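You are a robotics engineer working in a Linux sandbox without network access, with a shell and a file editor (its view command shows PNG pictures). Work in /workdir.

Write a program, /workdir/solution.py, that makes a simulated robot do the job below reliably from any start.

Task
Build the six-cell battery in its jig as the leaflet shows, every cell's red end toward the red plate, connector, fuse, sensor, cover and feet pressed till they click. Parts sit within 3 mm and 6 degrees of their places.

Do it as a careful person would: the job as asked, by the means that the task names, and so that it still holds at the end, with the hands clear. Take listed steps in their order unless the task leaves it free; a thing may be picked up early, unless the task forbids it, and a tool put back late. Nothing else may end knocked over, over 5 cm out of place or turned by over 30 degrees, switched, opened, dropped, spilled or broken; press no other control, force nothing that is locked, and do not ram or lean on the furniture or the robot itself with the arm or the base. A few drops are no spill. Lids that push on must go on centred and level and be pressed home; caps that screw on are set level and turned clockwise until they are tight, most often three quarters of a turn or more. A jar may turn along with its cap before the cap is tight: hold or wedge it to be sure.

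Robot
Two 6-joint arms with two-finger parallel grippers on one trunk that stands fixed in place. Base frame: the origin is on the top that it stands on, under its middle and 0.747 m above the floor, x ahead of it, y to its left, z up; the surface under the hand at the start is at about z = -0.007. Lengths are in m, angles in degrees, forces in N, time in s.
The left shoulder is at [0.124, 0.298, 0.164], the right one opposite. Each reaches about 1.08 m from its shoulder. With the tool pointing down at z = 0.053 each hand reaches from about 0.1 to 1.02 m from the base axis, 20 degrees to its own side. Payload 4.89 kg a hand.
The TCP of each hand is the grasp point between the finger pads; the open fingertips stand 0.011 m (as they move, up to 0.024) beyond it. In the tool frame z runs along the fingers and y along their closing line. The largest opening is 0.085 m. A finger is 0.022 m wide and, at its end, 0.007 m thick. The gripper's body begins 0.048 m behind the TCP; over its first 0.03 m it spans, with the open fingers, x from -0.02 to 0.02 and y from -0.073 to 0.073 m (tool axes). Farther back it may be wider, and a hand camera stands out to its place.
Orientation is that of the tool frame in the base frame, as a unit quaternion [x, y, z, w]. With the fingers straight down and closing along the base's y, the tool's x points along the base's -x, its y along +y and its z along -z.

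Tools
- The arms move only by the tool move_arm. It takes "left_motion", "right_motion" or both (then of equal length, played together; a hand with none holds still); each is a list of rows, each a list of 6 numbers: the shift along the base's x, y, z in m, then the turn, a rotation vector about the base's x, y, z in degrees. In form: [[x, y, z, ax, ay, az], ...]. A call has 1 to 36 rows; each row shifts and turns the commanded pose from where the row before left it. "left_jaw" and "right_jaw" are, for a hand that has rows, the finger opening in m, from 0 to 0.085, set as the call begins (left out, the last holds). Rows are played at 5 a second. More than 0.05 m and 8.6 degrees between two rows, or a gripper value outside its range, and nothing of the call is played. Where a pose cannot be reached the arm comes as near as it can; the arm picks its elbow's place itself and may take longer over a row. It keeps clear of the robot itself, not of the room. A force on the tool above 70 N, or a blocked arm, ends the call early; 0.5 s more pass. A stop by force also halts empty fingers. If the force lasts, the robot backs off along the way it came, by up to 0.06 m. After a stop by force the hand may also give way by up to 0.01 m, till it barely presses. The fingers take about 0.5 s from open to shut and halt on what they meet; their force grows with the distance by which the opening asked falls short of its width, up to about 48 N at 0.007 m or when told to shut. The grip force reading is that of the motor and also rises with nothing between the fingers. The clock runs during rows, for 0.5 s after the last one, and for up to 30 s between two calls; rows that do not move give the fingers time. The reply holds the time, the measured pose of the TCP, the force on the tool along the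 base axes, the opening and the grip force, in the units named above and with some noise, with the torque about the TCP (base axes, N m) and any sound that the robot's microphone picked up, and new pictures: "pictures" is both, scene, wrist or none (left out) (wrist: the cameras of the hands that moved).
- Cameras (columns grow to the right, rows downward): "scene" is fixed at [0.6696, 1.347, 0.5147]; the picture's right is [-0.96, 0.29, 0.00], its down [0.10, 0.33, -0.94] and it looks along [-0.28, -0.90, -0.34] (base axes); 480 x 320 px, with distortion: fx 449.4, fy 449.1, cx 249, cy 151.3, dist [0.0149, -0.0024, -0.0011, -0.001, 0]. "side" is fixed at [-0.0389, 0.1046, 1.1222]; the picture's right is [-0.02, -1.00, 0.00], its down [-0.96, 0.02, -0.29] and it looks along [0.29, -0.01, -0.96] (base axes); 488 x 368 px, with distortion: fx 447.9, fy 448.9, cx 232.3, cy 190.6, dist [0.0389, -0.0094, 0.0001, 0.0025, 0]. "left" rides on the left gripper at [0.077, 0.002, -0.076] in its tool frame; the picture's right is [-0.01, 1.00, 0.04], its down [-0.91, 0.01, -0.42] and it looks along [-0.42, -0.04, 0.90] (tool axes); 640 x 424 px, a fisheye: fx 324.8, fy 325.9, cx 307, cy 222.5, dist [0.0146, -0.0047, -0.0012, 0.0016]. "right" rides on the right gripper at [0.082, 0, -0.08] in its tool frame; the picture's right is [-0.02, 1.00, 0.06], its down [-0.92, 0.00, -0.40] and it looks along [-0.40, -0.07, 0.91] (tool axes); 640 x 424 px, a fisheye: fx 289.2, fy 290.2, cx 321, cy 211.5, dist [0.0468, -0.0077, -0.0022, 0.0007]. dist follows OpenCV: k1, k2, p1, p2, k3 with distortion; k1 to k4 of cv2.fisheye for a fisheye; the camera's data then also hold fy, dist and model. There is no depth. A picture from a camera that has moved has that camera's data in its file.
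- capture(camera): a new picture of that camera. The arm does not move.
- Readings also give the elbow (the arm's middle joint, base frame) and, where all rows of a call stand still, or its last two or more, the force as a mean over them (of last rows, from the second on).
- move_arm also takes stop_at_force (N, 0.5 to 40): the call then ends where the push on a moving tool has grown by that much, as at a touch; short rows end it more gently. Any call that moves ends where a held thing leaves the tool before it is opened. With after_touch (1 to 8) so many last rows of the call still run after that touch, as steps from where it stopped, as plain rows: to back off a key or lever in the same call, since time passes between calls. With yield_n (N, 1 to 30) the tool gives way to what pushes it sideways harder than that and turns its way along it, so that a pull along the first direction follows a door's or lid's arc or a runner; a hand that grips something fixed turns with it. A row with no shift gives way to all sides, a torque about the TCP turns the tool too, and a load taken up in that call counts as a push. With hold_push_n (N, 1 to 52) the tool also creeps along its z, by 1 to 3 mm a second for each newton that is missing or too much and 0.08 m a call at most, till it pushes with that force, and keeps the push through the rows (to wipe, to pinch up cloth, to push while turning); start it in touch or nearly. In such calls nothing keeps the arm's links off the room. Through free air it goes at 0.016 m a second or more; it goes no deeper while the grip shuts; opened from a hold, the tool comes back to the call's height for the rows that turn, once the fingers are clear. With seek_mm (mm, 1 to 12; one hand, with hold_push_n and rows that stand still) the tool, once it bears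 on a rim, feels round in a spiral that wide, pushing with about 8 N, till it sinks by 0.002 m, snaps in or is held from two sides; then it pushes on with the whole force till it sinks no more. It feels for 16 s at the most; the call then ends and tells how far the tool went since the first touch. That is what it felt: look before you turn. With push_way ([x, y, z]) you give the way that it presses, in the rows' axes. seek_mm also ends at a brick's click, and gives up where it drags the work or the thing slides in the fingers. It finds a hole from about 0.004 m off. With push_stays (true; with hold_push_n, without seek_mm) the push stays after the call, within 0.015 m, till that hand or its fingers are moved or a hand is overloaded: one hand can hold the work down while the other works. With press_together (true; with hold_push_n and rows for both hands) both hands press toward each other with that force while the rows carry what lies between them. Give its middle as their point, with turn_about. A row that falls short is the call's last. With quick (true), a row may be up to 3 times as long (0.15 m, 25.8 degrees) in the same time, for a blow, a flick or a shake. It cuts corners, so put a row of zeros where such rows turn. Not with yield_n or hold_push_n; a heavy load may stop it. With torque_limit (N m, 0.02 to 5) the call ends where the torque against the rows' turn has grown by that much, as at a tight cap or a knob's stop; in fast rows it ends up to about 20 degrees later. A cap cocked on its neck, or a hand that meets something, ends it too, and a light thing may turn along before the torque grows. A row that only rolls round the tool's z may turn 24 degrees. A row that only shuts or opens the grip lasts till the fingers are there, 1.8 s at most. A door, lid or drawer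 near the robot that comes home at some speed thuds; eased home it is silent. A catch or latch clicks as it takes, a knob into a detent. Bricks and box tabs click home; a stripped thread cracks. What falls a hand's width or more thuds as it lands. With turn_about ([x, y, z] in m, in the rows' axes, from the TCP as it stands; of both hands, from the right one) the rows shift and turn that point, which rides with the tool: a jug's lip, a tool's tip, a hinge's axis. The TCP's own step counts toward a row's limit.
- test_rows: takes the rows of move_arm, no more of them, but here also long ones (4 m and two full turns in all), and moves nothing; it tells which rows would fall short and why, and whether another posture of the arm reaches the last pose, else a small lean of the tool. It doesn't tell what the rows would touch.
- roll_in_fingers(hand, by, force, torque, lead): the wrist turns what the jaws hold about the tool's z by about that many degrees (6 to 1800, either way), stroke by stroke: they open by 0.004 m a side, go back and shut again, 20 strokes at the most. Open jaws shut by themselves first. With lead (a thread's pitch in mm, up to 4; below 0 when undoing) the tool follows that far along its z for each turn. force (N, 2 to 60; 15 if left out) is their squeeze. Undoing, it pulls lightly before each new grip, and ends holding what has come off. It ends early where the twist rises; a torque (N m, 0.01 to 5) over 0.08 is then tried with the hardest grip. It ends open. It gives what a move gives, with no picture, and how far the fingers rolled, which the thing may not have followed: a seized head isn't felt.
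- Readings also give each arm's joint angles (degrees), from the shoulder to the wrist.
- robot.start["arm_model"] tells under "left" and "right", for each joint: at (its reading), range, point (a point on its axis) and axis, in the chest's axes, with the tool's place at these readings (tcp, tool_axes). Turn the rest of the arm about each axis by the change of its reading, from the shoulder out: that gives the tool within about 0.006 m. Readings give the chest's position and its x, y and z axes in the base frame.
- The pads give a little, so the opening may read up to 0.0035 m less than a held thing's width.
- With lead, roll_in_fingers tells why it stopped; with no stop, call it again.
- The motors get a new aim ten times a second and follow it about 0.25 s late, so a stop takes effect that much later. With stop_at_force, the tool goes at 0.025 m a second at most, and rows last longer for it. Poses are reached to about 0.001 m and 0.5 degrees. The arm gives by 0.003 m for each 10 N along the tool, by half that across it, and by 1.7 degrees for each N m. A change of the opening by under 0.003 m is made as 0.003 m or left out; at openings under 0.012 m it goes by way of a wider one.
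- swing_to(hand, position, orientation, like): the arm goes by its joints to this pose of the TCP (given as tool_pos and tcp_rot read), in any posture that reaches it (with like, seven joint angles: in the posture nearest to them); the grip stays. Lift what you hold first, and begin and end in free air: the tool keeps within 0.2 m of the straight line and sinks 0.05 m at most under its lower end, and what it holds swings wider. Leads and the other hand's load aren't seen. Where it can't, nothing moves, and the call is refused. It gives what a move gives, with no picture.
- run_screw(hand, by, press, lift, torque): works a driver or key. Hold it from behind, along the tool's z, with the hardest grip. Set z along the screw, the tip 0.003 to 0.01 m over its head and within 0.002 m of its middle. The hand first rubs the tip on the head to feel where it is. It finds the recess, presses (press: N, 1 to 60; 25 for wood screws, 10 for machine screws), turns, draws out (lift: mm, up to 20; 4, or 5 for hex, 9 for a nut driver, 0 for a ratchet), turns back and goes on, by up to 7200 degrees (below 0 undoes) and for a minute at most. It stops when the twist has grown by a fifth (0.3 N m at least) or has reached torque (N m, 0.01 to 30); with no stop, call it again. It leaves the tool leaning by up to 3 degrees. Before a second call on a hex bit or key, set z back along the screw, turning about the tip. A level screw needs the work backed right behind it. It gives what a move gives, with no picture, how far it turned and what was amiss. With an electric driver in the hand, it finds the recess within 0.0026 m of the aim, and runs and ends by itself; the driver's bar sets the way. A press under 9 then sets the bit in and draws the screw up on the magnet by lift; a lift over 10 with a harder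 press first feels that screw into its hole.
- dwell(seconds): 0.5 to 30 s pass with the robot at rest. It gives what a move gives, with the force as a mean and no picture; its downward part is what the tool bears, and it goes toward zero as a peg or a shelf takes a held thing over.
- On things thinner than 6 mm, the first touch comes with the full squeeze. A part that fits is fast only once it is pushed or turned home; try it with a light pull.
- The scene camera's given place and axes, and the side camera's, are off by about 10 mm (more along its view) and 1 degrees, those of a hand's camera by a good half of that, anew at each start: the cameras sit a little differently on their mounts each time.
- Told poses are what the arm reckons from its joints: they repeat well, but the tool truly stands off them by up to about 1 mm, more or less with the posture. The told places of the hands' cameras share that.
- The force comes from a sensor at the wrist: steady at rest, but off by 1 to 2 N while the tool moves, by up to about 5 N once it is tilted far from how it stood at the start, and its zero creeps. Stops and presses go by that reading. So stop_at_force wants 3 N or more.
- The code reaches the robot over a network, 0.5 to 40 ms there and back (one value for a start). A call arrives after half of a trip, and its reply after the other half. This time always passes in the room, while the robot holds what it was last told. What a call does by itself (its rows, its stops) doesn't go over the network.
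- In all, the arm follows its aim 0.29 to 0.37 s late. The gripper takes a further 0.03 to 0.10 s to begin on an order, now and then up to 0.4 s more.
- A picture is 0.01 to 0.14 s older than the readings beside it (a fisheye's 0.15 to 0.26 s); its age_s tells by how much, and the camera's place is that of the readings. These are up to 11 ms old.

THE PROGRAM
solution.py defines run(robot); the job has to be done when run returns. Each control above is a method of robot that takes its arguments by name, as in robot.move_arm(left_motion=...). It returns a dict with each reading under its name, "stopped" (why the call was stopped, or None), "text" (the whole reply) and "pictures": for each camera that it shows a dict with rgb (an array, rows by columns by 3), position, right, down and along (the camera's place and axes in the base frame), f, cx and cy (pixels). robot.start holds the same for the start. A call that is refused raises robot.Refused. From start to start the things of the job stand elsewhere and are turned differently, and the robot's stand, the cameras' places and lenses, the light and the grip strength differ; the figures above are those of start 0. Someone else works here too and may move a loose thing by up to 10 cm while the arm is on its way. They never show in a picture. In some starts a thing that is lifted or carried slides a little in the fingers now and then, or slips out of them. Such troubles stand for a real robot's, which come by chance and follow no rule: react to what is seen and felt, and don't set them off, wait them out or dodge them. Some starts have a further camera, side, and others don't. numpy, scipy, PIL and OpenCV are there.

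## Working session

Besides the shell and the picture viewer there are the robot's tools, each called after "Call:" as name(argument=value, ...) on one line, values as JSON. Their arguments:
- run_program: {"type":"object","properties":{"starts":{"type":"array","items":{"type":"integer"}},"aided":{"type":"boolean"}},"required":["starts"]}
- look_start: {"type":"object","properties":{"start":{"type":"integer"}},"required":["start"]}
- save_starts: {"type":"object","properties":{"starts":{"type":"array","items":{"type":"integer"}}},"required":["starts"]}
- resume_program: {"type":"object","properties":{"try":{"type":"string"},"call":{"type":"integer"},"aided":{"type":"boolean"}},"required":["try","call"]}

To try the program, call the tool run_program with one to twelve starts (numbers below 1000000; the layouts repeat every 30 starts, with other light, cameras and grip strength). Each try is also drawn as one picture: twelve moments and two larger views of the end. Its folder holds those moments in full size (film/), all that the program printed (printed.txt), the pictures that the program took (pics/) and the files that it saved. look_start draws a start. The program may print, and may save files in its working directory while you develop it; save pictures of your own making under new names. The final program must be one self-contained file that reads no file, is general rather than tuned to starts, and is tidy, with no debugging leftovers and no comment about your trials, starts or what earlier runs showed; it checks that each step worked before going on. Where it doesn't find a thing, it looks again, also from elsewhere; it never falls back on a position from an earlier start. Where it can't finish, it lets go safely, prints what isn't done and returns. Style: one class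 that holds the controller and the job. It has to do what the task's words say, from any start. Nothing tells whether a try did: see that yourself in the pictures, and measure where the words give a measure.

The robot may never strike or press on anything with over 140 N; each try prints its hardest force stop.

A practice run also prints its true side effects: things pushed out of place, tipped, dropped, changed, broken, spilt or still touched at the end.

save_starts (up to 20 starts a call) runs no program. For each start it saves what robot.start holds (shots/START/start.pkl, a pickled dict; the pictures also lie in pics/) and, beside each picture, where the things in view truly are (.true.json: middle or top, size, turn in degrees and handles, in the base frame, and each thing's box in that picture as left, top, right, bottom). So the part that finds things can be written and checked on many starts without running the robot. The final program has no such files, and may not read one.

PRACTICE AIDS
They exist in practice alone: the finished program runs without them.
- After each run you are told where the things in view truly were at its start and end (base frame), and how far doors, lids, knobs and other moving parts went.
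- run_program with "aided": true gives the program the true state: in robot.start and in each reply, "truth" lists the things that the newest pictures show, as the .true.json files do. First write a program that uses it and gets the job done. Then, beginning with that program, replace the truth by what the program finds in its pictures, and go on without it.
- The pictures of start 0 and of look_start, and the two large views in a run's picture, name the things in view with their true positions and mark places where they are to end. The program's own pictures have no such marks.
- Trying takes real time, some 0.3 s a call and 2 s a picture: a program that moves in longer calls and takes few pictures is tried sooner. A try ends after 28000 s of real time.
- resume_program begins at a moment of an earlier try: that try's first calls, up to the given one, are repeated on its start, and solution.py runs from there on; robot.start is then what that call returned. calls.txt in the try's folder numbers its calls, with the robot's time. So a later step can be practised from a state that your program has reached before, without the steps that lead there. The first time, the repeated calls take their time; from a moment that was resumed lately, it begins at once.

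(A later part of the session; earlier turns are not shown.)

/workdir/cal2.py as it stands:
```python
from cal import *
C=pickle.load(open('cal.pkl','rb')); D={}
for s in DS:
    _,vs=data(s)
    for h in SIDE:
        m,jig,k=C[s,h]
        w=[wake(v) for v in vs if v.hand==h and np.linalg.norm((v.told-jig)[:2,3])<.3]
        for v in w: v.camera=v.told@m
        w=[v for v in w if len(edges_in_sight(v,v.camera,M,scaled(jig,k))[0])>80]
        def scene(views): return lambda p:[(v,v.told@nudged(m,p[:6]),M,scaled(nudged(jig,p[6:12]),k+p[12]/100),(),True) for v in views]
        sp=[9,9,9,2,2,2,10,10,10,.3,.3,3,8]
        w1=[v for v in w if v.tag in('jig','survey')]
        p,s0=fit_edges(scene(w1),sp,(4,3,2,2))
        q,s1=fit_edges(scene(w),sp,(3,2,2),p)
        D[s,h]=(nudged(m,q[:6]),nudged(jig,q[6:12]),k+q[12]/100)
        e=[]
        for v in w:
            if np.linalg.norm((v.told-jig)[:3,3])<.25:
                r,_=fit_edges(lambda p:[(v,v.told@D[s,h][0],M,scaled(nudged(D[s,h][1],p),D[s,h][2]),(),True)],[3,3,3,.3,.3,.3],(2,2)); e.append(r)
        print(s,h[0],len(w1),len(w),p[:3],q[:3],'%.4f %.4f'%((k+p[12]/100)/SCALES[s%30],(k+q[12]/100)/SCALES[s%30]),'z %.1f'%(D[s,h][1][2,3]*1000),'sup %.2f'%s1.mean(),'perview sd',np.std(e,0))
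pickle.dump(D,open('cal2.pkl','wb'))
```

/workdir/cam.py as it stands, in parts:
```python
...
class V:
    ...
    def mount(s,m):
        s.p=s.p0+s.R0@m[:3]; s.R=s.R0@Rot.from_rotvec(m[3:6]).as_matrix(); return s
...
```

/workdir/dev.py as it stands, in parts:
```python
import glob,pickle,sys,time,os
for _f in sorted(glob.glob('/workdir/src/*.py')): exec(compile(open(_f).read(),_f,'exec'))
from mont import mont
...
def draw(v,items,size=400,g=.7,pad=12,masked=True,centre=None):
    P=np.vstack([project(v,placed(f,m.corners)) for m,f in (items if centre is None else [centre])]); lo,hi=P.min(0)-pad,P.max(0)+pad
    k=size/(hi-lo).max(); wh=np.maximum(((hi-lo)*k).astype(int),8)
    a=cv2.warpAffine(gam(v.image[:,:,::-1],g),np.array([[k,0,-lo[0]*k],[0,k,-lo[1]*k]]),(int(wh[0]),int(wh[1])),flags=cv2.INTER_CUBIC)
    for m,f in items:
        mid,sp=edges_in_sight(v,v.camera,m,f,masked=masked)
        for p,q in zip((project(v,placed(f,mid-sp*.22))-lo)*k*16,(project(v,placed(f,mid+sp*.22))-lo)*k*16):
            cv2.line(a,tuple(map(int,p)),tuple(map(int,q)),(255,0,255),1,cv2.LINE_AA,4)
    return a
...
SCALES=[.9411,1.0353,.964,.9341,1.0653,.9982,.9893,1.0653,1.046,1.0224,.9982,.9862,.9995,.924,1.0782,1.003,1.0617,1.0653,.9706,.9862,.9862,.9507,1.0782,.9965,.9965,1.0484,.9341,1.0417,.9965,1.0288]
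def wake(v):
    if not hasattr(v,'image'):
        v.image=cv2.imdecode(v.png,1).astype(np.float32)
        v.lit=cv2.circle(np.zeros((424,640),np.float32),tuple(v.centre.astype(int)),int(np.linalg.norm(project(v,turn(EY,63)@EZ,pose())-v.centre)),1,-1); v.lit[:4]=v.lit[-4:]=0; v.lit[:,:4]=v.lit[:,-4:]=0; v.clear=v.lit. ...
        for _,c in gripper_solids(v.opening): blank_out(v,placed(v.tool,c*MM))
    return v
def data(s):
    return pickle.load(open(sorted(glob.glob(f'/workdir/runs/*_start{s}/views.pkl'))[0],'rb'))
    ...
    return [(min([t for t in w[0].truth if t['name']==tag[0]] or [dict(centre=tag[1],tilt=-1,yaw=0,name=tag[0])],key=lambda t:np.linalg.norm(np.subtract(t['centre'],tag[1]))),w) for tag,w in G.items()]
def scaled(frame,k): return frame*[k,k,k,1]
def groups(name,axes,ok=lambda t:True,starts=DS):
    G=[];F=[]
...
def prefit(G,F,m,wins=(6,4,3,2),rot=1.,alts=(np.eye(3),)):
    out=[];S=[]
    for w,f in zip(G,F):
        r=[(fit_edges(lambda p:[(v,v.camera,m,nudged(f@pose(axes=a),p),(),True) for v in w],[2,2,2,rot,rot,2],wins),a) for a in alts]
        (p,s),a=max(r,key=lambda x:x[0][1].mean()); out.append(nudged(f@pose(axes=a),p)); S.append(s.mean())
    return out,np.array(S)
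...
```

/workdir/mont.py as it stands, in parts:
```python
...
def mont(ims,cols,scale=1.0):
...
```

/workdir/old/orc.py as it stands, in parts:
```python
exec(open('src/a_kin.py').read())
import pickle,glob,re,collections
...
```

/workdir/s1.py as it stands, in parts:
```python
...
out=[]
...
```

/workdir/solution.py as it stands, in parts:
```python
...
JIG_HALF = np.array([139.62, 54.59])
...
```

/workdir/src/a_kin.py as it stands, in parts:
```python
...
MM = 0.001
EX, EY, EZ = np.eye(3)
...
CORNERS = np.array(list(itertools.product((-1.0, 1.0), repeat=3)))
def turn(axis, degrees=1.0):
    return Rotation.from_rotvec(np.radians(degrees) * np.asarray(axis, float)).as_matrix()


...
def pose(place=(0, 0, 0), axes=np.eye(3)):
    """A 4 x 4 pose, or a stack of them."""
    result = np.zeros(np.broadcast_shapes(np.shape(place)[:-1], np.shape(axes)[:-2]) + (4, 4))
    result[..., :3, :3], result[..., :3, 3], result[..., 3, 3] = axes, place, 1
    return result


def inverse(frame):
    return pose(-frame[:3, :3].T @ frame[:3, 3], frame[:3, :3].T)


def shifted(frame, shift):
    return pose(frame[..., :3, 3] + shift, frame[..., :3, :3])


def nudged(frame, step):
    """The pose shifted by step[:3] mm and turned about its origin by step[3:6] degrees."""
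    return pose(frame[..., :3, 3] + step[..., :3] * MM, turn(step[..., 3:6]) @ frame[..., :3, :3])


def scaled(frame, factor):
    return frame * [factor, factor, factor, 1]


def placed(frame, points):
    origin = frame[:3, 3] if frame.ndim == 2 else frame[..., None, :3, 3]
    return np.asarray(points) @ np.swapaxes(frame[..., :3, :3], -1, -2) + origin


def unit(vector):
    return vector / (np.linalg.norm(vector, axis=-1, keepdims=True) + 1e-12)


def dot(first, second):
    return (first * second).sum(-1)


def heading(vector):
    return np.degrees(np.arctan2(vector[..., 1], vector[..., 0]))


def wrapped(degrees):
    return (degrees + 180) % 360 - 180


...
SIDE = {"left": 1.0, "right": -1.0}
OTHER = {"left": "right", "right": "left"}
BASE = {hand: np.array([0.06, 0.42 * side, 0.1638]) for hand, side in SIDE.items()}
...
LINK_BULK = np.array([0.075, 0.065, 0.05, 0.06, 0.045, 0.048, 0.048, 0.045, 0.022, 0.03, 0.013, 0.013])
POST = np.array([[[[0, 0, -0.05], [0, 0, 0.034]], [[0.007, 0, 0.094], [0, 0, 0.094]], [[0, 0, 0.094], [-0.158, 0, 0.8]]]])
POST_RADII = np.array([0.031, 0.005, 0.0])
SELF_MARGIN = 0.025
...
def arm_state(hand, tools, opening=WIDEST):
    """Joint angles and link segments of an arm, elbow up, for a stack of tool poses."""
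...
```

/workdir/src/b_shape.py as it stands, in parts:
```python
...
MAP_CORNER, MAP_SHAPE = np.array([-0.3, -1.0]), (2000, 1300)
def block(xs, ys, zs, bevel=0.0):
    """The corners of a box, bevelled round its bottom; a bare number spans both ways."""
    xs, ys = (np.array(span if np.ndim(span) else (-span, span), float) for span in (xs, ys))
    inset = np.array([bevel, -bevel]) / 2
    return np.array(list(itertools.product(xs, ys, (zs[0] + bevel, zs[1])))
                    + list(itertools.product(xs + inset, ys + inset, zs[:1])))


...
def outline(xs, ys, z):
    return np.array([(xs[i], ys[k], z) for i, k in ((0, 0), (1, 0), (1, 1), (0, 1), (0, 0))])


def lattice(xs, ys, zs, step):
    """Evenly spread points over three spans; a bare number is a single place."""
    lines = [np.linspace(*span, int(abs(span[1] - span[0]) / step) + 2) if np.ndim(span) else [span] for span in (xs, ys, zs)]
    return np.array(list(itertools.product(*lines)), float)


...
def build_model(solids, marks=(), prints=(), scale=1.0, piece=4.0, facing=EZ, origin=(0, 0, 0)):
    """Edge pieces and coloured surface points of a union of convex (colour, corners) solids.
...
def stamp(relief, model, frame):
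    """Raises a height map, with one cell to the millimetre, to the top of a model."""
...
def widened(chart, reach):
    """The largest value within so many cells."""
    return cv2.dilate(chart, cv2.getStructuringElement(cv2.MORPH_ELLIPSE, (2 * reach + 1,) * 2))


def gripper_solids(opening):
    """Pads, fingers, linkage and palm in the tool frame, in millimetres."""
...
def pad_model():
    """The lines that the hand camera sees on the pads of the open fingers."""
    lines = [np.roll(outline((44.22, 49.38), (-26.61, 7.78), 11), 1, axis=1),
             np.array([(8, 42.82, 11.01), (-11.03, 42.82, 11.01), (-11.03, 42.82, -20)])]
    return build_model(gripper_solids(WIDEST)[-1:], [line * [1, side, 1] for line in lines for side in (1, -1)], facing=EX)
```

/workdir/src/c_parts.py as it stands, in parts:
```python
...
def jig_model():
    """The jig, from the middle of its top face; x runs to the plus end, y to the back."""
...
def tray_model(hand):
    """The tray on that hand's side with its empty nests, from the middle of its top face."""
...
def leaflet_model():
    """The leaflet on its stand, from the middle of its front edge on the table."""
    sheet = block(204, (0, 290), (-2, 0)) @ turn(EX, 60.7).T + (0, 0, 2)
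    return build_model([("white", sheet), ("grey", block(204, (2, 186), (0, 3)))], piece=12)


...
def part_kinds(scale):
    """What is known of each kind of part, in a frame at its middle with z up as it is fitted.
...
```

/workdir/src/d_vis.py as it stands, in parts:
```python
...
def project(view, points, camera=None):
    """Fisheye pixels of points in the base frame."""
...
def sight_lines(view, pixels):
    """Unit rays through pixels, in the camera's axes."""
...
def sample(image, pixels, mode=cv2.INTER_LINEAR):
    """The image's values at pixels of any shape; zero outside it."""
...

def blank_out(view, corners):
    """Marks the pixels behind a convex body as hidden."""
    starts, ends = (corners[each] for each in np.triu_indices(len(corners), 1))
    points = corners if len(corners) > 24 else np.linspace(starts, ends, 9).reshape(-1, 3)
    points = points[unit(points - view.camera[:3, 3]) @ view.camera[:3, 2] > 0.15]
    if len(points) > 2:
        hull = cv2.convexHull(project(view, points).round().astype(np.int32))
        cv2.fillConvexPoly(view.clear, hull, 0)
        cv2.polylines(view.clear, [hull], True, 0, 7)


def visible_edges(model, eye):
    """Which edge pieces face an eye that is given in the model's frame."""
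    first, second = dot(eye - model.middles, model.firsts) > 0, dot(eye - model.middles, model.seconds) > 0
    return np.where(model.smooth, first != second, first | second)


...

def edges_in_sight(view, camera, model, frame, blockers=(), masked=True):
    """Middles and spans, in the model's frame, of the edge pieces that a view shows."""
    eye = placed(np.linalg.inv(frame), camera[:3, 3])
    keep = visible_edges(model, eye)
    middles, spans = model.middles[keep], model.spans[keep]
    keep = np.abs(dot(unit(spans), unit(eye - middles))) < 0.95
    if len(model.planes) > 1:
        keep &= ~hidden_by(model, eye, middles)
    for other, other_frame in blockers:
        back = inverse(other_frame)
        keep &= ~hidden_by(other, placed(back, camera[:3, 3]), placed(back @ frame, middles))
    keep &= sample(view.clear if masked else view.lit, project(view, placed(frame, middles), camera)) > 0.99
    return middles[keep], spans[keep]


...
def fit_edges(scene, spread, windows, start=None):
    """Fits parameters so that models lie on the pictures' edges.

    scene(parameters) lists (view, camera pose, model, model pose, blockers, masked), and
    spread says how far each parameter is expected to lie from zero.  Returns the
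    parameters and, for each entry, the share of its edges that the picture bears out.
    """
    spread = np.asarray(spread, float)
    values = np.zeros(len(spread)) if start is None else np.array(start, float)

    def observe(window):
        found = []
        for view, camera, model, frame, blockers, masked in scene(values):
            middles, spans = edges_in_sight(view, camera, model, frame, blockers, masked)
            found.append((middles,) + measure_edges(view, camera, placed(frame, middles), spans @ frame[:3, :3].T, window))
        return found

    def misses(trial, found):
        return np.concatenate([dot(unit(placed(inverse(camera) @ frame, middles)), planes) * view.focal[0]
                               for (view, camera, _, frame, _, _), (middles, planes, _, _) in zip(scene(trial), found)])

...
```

View /workdir/v/a.png

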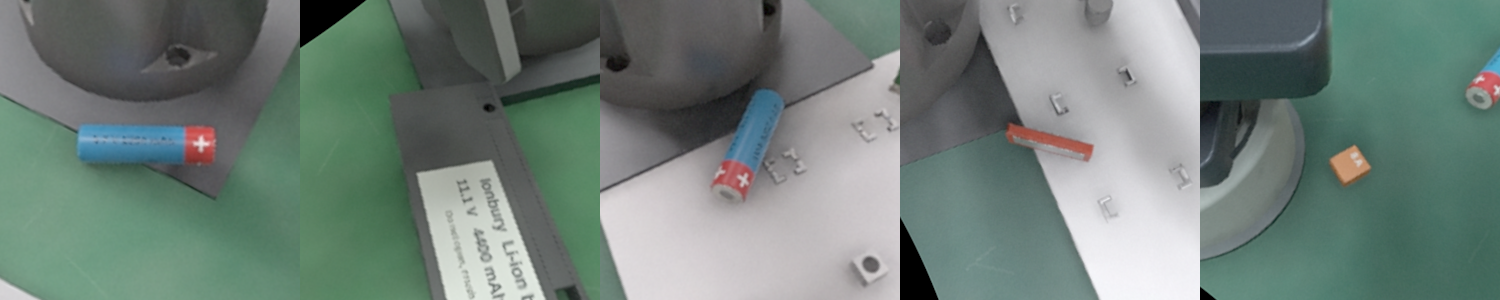

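```bash
cd /workdir && python - <<'E'
s=open('src/d_vis.py').read()
a=s.index('def blank_out'); b=s.index('def visible_edges')
s=s[:a]+'''def altered(record, **changes):
    return Record(**{**vars(record), **changes})


def blank_out(view, corners, margin=2):
    """Marks the pixels behind a convex body as hidden."""
    starts, ends = (corners[each] for each in np.triu_indices(len(corners), 1))
    points = corners if len(corners) > 24 else np.linspace(starts, ends, 9).reshape(-1, 3)
    points = points[unit(points - view.camera[:3, 3]) @ view.camera[:3, 2] > 0.15]
    if len(points) > 2:
        hull = cv2.convexHull(project(view, points).round().astype(np.int32))
        cv2.fillConvexPoly(view.clear, hull, 0)
        cv2.polylines(view.clear, [hull], True, 0, 2 * margin + 1)


def frame_view(view, mount):
    """Sets a view's camera pose and marks the pixels that are lit and not taken up by the robot."""
    view.camera = view.told @ mount
    circle = np.linalg.norm(project(view, turn(EY, 63) @ EZ, pose()) - view.centre)
    view.lit = cv2.circle(np.zeros(view.image.shape[:2], np.uint8), tuple(map(int, view.centre)), int(circle), 1, -1)
    view.lit = np.pad(view.lit[4:-4, 4:-4], 4)
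    view.clear = view.lit.copy()
    for _, corners in gripper_solids(view.opening):
        blank_out(view, placed(view.tool, corners * MM))
    points, radii = robot_balls(view.hand, view.tool, view.other)
    ranges = np.linalg.norm(points - view.camera[:3, 3], axis=1)
    ahead = (points - view.camera[:3, 3]) @ view.camera[:3, 2] > 0.1 * ranges
    for pixel, share in zip(project(view, points[ahead]), (radii / ranges)[ahead]):
        cv2.circle(view.clear, tuple(map(int, pixel)), int(1.05 * view.focal[0] * np.arcsin(min(share, 0.7))), 0, -1)
    return view


'''+s[b:]
s=s.replace("project(view, placed(frame, middles), camera)) > 0.99","project(view, placed(frame, middles), camera)) > 0")
s=s.replace('''def edges_in_sight(view, camera, model, frame, blockers=(), masked=True):''','''def edges_in_sight(view, camera, model, frame, blockers=()):''')
s=s.replace("view.clear if masked else view.lit","view.clear")
s=s.replace("scene(parameters) lists (view, camera pose, model, model pose, blockers, masked), and","scene(parameters) lists (view, camera pose, model, model pose, things in front), and")
s=s.replace("for view, camera, model, frame, blockers, masked in scene(values):","for view, camera, model, frame, blockers in scene(values):").replace("frame, blockers, masked)\n            found","frame, blockers)\n            found").replace("(view, camera, _, frame, _, _), (middles","(view, camera, _, frame, _), (middles")
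s+='''

# ---------------------------------------------------------------- telling parts from the bench

TABLE, TRAY, JIG, PLINTH = 1, 2, 3, 4
GROUND_SPREAD = {TABLE: (0.05, 0.2, 0.13), TRAY: (0.025, 0.13, 0.05), JIG: (0.07, 0.18, 0.1), PLINTH: (0.05, 0.2, 0.15)}


def greenness(image):
    return (image[..., 1] - image[..., 0]) / (image[..., 1] + image[..., 0] + 5)


def likeness(name, shades):
    """How well hue, saturation and brightness agree with a named colour, from 0 to 1."""
    hue, latitude, dullest, richest, darkest, brightest = COLOURS[name]
    hues, saturations, values = shades[..., 0], shades[..., 1], shades[..., 2]
    misfit = (np.maximum(np.abs(wrapped(hues - hue)) - latitude, 0) / 7) ** 2
    misfit += ((saturations - np.clip(saturations, dullest, richest)) / (0.05 + 0.12 * dullest)) ** 2
    misfit += (np.log(values / np.clip(values, darkest, brightest)) / 0.35) ** 2
    return np.exp(-misfit / 2)


def usual_colour(image, region):
    """The smooth colour of a region, continued beyond it."""
    small = cv2.resize(np.dstack([image * region[..., None], region.astype(np.float32)]), None,
                       fx=0.25, fy=0.25, interpolation=cv2.INTER_AREA)
    filled = small + 0.01 * cv2.GaussianBlur(small, (0, 0), 5) + 1e-6 * np.r_[np.median(image[region][::7], 0), 1]
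    smooth = cv2.medianBlur((filled[..., :3] / filled[..., 3:] + 0.49).astype(np.uint8), 27)
    return cv2.resize(smooth.astype(np.float32), region.shape[::-1])


def weigh_pixels(view, balance, paint, busy):
    """Works out each pixel's colour, how unlike the bare bench it is, and the run of the edges."""
    image = cv2.GaussianBlur(view.image, (0, 0), 0.8)
    view.shades = cv2.cvtColor(image * balance + 4, cv2.COLOR_RGB2HSV)
    green, value, plain = greenness(image * balance), view.shades[..., 2], (view.clear > 0) & ~busy
    view.bench = paint > 0
    table = value[plain & (paint == TABLE)]
    value /= 2.2 * np.median(table) if len(table) > 500 else np.percentile(value, 90)
    view.odd = np.zeros_like(value)
    for ground, typical in ((TABLE, green > 0.04), (TRAY, (value > 0.55) & (view.shades[..., 1] < 0.2)),
                            (JIG, green < -0.04), (PLINTH, (value < 0.6) & (view.shades[..., 1] < 0.25))):
        here = paint == ground
        region = here & plain & typical
        if region.sum() > 30:
            change = np.log((image[here] + 6) / (usual_colour(image, region)[here] + 6))
            tint, darker, lighter = GROUND_SPREAD[ground]
            light = change.mean(1)
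            misfit = (change.std(1) / tint) ** 2 + (light / np.where(light < 0, darker, lighter)) ** 2
            view.odd[here] = np.clip((misfit - 1.5) / 5, 0, 1)
    vivid = np.max([likeness(name, view.shades[busy]) for name in ("blue", "yellow")], 0)
    view.odd[busy] *= np.where(paint[busy] == TRAY, np.clip(-20 * green[busy] - 0.5, vivid, 1), vivid)
    view.sure = np.where(busy, view.odd, 1)
    across, down = (cv2.Sobel(image, -1, *order) / (8 * np.sqrt(image + 20)) for order in ((1, 0), (0, 1)))
    energy = dot(across, across) + dot(down, down)
    view.grain = np.dstack([dot(across, across) - dot(down, down), 2 * dot(across, down)])
    view.grain /= (cv2.dilate(energy, np.ones((3, 3))) + 0.06)[..., None]


def pose_scores(model, frames, views):
    """For a stack of poses: the evidence for the model there, and its share of the most there could be."""
    evidence, most, weights = 0, 1e-9, 1e-9
    some = np.random.default_rng(0).permutation(len(model.middles))[:200]
    lengths = np.linalg.norm(model.spans, axis=1) / MM * len(model.middles) / len(some)
    for view in views:
        eyes = ((view.camera[:3, 3] - frames[:, :3, 3])[:, None] @ frames[:, :3, :3])[:, 0]
        slants = unit(eyes) @ model.normals.T
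        owner, index = np.nonzero(slants > 0.05)
        pixels = project(view, placed(frames, model.points)[owner, index])
        marks = sample(view.marks, pixels)
        area = model.patch * slants[owner, index] * marks[:, 3]
        tone = np.where(model.colours == model.colours[0], 0, 1)[index]
        gain, full = np.bincount(owner, area * marks[np.arange(len(tone)), tone], len(frames)), np.bincount(owner, area, len(frames))
        first, second = (eyes @ normals[some].T > dot(normals, model.middles)[some] for normals in (model.firsts, model.seconds))
        owner, index = np.nonzero(np.where(model.smooth[some], first != second, first | second))
        pixels, ahead = (project(view, placed(frames, points[some])[owner, index])
                         for points in (model.middles, model.middles + 0.1 * model.spans))
        (u, v), grain = unit(ahead - pixels).T, sample(view.grain, pixels)
        rim = 3 * lengths[some][index] * np.where((first != second)[owner, index], 1, 0.5) * sample(view.marks, pixels)[:, 2]
        gain += np.bincount(owner, rim * (grain[:, 0] * (v * v - u * u) - 2 * grain[:, 1] * u * v - 0.25) / 0.75, len(frames))
        full += np.bincount(owner, rim, len(frames))
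        weight = np.median(dot(eyes, eyes)) ** -1.5
        evidence, most, weights = evidence + weight * gain, most + weight * full, weights + weight
    return evidence / weights, evidence / (most + 20 * weights)


def marked(view, model, spot, others):
    """A cut-out of a view round a spot, scored for the model's two colours, with other parts left out."""
    view = altered(view, clear=view.clear.copy())
    for other, frame in others:
        blank_out(view, placed(frame, other.corners if len(other.bodies) < 3 else CORNERS * other.half), 0)
    pixels = project(view, spot + CORNERS * (model.half.max() * np.array([1.2, 1.2, 0]) + 0.025))
    (x0, y0), (x1, y1) = np.clip([pixels.min(0), pixels.max(0)], [[0], [2]], np.array(view.clear.shape[::-1]) - [[2], [0]]).astype(int)
    image, shades, odd, sure, clear, grain = (each[y0:y1, x0:x1] for each in (
        view.image, view.shades, view.odd, view.sure, view.clear, view.grain))
    tones = [likeness(name, shades) for name in model.colours[[0, -1]]]
    tones = [like * (0.6 + 1.2 * odd) - 0.6 - 0.2 * sure for like in tones]
    return altered(view, image=image, clear=clear, grain=grain, centre=view.centre - (x0, y0),
                   marks=np.dstack(tones + [clear * (0.2 + 0.8 * sure), clear]).astype(np.float32))
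'''
open('src/d_vis.py','w').write(s)
s=open('src/a_kin.py').read()
s+='''

def robot_balls(hand, tool, other_tool):
    """Middles and radii of balls that fill what a hand's camera may see of the post and the arms."""
    links = np.vstack([POST[0], arm_state(hand, tool)[1][0, :6], arm_state(OTHER[hand], other_tool)[1][0]])
    return np.linspace(links[:, 0], links[:, 1], 12).reshape(-1, 3), np.tile(np.r_[POST_BULK, LINK_BULK[:6], LINK_BULK], 12)
'''
s=s.replace("POST_RADII = np.array([0.031, 0.005, 0.0])","POST_RADII, POST_BULK = np.array([0.031, 0.005, 0.0]), np.array([0.048, 0.04, 0.025])")
open('src/a_kin.py','w').write(s)
E
cat > src/e_robot.py <<'E'


# ---------------------------------------------------------------- the controller and the job

class BatteryBuilder:
    def __init__(self, robot):
        self.robot = robot
        self.chance = np.random.default_rng(0)
        self.mount = {hand: pose() for hand in SIDE}
        self.balance, self.rays, self.lens, self.jig = {}, {}, {}, {}
        self.level, self.scale, self.boxes, self.parts = 0.0, 1.0, [], []
E
cat > src/f_bench.py <<'E'

    # ------------------------------------------------------------ the bench

    def learn_camera(self, views):
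        """Notes one camera's place on its hand, its rays, and its colour cast as the fingers show it."""
        hand, (rows, columns) = views[0].hand, views[0].clear.shape
        lenses = np.array([inverse(view.tool) @ view.told for view in views])
        self.lens[hand] = pose(lenses[:, :3, 3].mean(0), Rotation.from_matrix(lenses[:, :3, :3]).mean().as_matrix())
        self.rays[hand] = sight_lines(views[0], np.dstack(np.meshgrid(range(columns), range(rows)))).astype(np.float32)
        knuckle = lattice(10, (48, 62), (-45, -32), 1.5) * MM
        greys = [np.median(sample(cv2.blur(view.image, (3, 3)), project(view, placed(view.tool, knuckle * [1, side, 1]))), 0)
                 for view in views for side in (1, -1)]
        self.balance[hand] = np.float32(np.median([(grey[1] + 1) / (grey + 1) for grey in greys], 0) * [1, 1, 0.96])

    def top_view(self, views, feature, height):
        """The mean of a per-pixel feature over the bench, with one cell to two millimetres."""
        spots = MAP_CORNER + 2 * MM * np.dstack(np.meshgrid(range(MAP_SHAPE[1] // 2), range(MAP_SHAPE[0] // 2)))
        spots = np.dstack([spots, np.full(spots.shape[:2], height)])
        total, weights = np.zeros((2,) + spots.shape[:2], np.float32)
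        for view in views:
            x, y = np.maximum((view.camera[:2, 3] - MAP_CORNER - 0.4) / (2 * MM), 0).astype(int)
            near = np.s_[y:y + 400, x:x + 400]
            pixels = project(view, spots[near])
            weight = unit(spots[near] - view.camera[:3, 3])[..., 2] ** 8 * sample(view.clear, pixels)
            total[near] += weight * sample(np.float32(feature(view)), pixels)
            weights[near] += weight
        return total / (weights + 1e-3), spots

    @staticmethod
    def find_slab(chart, spots, allowed, half, headings):
        """The pose of the rectangle that stands out most from its surroundings in a top view."""
        reach = np.arange(-int(half[0] * 0.7), int(half[0] * 0.7) + 1)
        offsets = 2.0 * np.dstack(np.meshgrid(reach, reach))
        found = []
        for way in headings:
            spans = np.abs(offsets @ turn(EZ, way)[:2, :2])
            template = np.float32(2.0 * (spans < half).all(-1) - (spans < half + 18).all(-1))
            match = np.where(allowed, cv2.filter2D(chart, -1, template), -np.inf)
            found.append((match.max(), pose(spots.reshape(-1, 3)[match.argmax()], turn(EZ, way))))
        return max(found, key=lambda each: each[0])[1]

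    def green_only(self, view):
        """The view with nothing in it but the outline of the green table top."""
        green = np.clip(greenness(cv2.blur(view.image, (3, 3)) * self.balance[view.hand]), 0.01, 0.09)
        return altered(view, image=cv2.merge([2000 * green] * 3))

    def spot_jig(self, views):
        def ruddy(view):
            red, green, blue = cv2.split(view.image * self.balance[view.hand])
            return 2.0 * ((red > 1.13 * green) & (red > 1.2 * blue)) - 1

        chart, spots = self.top_view(views, ruddy, 0.005)
        allowed = (np.abs(spots[..., 0] - 0.33) < 0.2) & (np.abs(spots[..., 1]) < 0.45)
        return self.find_slab(chart, spots, allowed, JIG_HALF, range(-126, -53, 3))

    def calibrate(self, views, guess):
        """Finds both camera mounts, the kit's scale, and where each arm reckons the jig to be."""
        jig, pads = jig_model(), pad_model()
        slab = build_model([("orange", block(*JIG_HALF, (-9, 0)))], piece=7)
        slab.smooth[:] = True
        hands = {hand: [view for view in views if view.hand == hand] for hand in SIDE}
        fingers = [altered(own[0], image=np.mean([view.image for view in own], 0), clear=own[0].lit, told=self.lens[hand])
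                   for hand, own in hands.items()]
        near = [view for view in views if np.linalg.norm((view.told - guess)[:2, 3]) < 0.3
                and len(edges_in_sight(view, view.camera, jig, guess)[0]) > 80]

        def unpack(values):
            steps = dict(zip(SIDE, values[:24].reshape(2, 12)))
            return ({hand: nudged(pose(), step[:6]) for hand, step in steps.items()},
                    {hand: nudged(guess, step[6:]) for hand, step in steps.items()}, 1 + values[24] / 100)

        def scene(shown, model, close_ups):
            def entries(values):
                mounts, frames, scale = unpack(values)
                return ([(view, view.told @ mounts[view.hand], model, scaled(frames[view.hand], scale), ()) for view in shown]
                        + [(view, view.told @ mounts[view.hand], pads, pose(), ()) for view in close_ups])
            return entries

        spread = [7, 7, 7, 1, 1, 1, 10, 10, 10, 0.2, 0.2, 3] * 2 + [8]
        values, _ = fit_edges(scene([self.green_only(view) for view in near], slab, []), spread, (28, 20, 12, 6))
        values, _ = fit_edges(scene(near, jig, []), spread, (4, 3), values)
        values, support = fit_edges(scene(near, jig, fingers * 10), spread, (5, 4, 3, 2, 2), values)
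        self.mount, self.jig, self.scale = unpack(values)
        self.level = np.mean([frame[2, 3] for frame in self.jig.values()]) - JIG_HEIGHT
        for view in views:
            frame_view(view, self.mount[view.hand])
        return min(np.median(support[:len(near)]), *support[-2:]) > 0.4

    def map_bench(self, views):
        """Finds the table, the trays and the leaflet round the jig, and maps their heights and colours."""
        bench = pose(np.mean([frame[:3, 3] for frame in self.jig.values()], 0) - JIG_HEIGHT * EZ,
                     turn(EZ, heading(self.jig["left"][:3, 0] + self.jig["right"][:3, 0])))
        outlines = [self.green_only(view) for view in views]
        chart, spots = self.top_view(outlines, lambda view: 1 - 2.0 * (view.image[..., 0] > 100), self.level)
        local = placed(inverse(bench), spots)

        def fitted(model, guess, shown, spread, windows):
            def frame(values):
                return scaled(nudged(guess, np.r_[values[:2], 0, 0, 0, values[2]]), 1 + values[3] / 100)
            shown = [view for view in shown if np.linalg.norm((view.camera - guess)[:2, 3]) < 0.38]
            return frame(fit_edges(lambda values: [(view, view.camera, model, frame(values), ()) for view in shown], spread, windows)[0])

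        behind = (np.abs(local[..., 0]) < 0.25) & (np.abs(local[..., 1] - 0.29) < 0.08)
        stand = self.find_slab(chart, spots, behind, np.array([204, 85]), heading(bench[:3, 0]) + np.arange(-12, 13, 3))
        leaflet = leaflet_model()
        stand = fitted(leaflet, stand @ pose(-0.085 * EY), outlines, (10, 10, 2, 4), (16, 10, 5, 3))
        fixtures = [(JIG, jig_model(), scaled(shifted(bench, JIG_HEIGHT * EZ), self.scale)), (0, leaflet, scaled(stand, 1.02))]
        for hand, size in (("left", 1.0), ("right", self.scale)):
            tray, guess = tray_model(hand), scaled(bench @ pose((-0.315 * SIDE[hand], 0.035, TRAY_HEIGHT)), size)
            fixtures.append((TRAY, tray, fitted(tray, guess, views, (3, 3, 0.1, 0.1), (6, 4, 2))))
        table = build_model([("green", block(648, (-480, 432), (-30, 0)))], piece=100)
        plinth = build_model([("black", block(103, 94, (-12, 0)))], piece=100)
        self.ground = np.full(MAP_SHAPE, self.level, np.float32)
        self.paint, self.fussy = np.zeros((2,) + MAP_SHAPE, np.uint8)
        self.surface = self.ground - MM
        for paint, model, frame in [(TABLE, table, bench)] + fixtures + [(PLINTH, plinth, pose(BASE[hand] * [1, 1, 0])) for hand in SIDE]:
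            before = self.surface.copy()
            stamp(self.surface, model, frame if paint != PLINTH else shifted(frame, max(0, self.level + MM / 4) * EZ))
            self.paint[self.surface > before] = paint
            if paint != PLINTH:
                stamp(self.ground, model, frame)
        details = [placed(fixtures[0][2], outline(*JIG_LABEL, 0) * MM), placed(bench, outline((595, 630), (370, 405), 0) * MM)]
        details += [placed(frame, (outline((-5, 5), (-5, 5), 0) + corner * (model.half / MM - 7.3)) * MM)
                    for paint, model, frame in fixtures if paint for corner in CORNERS[1::2]]
        for rim in details:
            cv2.fillConvexPoly(self.fussy, ((rim[:, :2] - MAP_CORNER) / MM).round().astype(np.int32), 1)
        upright = pose(stand[:3, 3], unit(stand[:3, :3]))
        self.boxes = [(upright @ pose(axes=turn(EX, 60.7)) @ pose((0, 0.15, -0.04)), np.array([0.22, 0.16, 0.045])),
                      (bench @ pose((0, 0.94, 0)), np.array([2, 0.5, 2]))]
        self.bench, self.kinds = bench, part_kinds(self.scale)

    def read(self, view):
        """Prepares a view for finding parts, by tracing its rays down to the bare bench."""
        rays, eye = self.rays[view.hand] @ np.float32(view.camera[:3, :3].T), view.camera[:3, 3]
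        slope = rays[..., :2] / np.minimum(rays[..., 2:], -0.2)

        def met(chart, height):
            return cv2.remap(chart, np.float32((eye[:2] - MAP_CORNER) / MM) + slope * np.float32((height - eye[2]) / MM), None, cv2.INTER_NEAREST)

        heights = np.full(view.clear.shape, self.level, np.float32)
        for height in self.level + MM * np.r_[1.5:15:2, 20:280:12]:
            if height < eye[2]:
                heights[met(self.surface, height) > height] = height
        paint = met(self.paint, heights[..., None])
        steps = cv2.morphologyEx(heights + paint, cv2.MORPH_GRADIENT, np.ones((2, 2))) > MM
        weigh_pixels(view, self.balance[view.hand], paint, widened(met(self.fussy, heights[..., None]) | steps, 2) > 0)
        return view
E
python - <<'E'
s=open('dev.py').read()
s=s.replace("for _f in sorted(glob.glob('/workdir/src/*.py')): exec(compile(open(_f).read(),_f,'exec'))","open('/workdir/all_src.py','w').write(''.join(open(f).read() for f in sorted(glob.glob('/workdir/src/*.py'))))\nfrom all_src import *")
a=s.index('def wake'); b=s.index('def data')
s=s[:a]+'''def wake(v):
    if not hasattr(v,'image'):
        v.image=cv2.imdecode(v.png,1).astype(np.float32); frame_view(v,inverse(v.told)@v.camera)
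    return v
'''+s[b:]
s=s.replace(",masked=masked)",")").replace("def scaled(frame,k): return frame*[k,k,k,1]\n","").replace(",(),True)",",())")
open('dev.py','w').write(s)
E
mv cal.py cal2.py cal3.py g?.py cam.py fit0.py geo1.py s1.py base0.py old/; cat > t_bench.py <<'E'
from dev import *
def setup(s):
    vs=data(s)[1]; w=[wake(v) for v in vs if v.tag in('survey','jig')]; sv=[v for v in w if v.tag=='survey']
    B=BatteryBuilder(None); t=[time.time()]
    for h in SIDE: B.learn_camera([v for v in sv if v.hand==h])
    g=B.spot_jig(sv); t.append(time.time()); ok=B.calibrate(w,g); t.append(time.time()); B.map_bench(w); t.append(time.time())
    for v in w: B.read(v)
    t.append(time.time())
    for v in vs: v.camera=v.told@B.mount[v.hand]
    print(s,ok,'%.4f'%(B.scale/SCALES[s%30]),'level %.1f'%(B.level*1000),np.diff(t))
    return B,w,vs
if __name__=='__main__':
    ims=[]
    for s in map(int,sys.argv[1:]):
        B,w,vs=setup(s); c,_=B.top_view(w,lambda v:v.odd,B.level+.01); sure,_=B.top_view(w,lambda v:v.sure*v.bench,B.level+.01)
        ims.append((np.dstack([c*255+(1-sure)*90,c*255,c*255]).clip(0,255).astype(np.uint8)).transpose(1,0,2)[560:100:-1,900:100:-1])
    cv2.imwrite('v/a.png',mont(ims,2))
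E
python t_bench.py 30 31 33 38
```

```text
30 True 1.0004 level -7.3 [0.95 0.86 2.39 2.66]
31 True 0.9996 level 0.2 [0.91 0.83 2.34 2.54]
33 True 0.9969 level -4.7 [0.87 0.8  2.28 2.48]
38 True 0.9979 level -9.1 [0.86 0.77 2.19 2.38]
```

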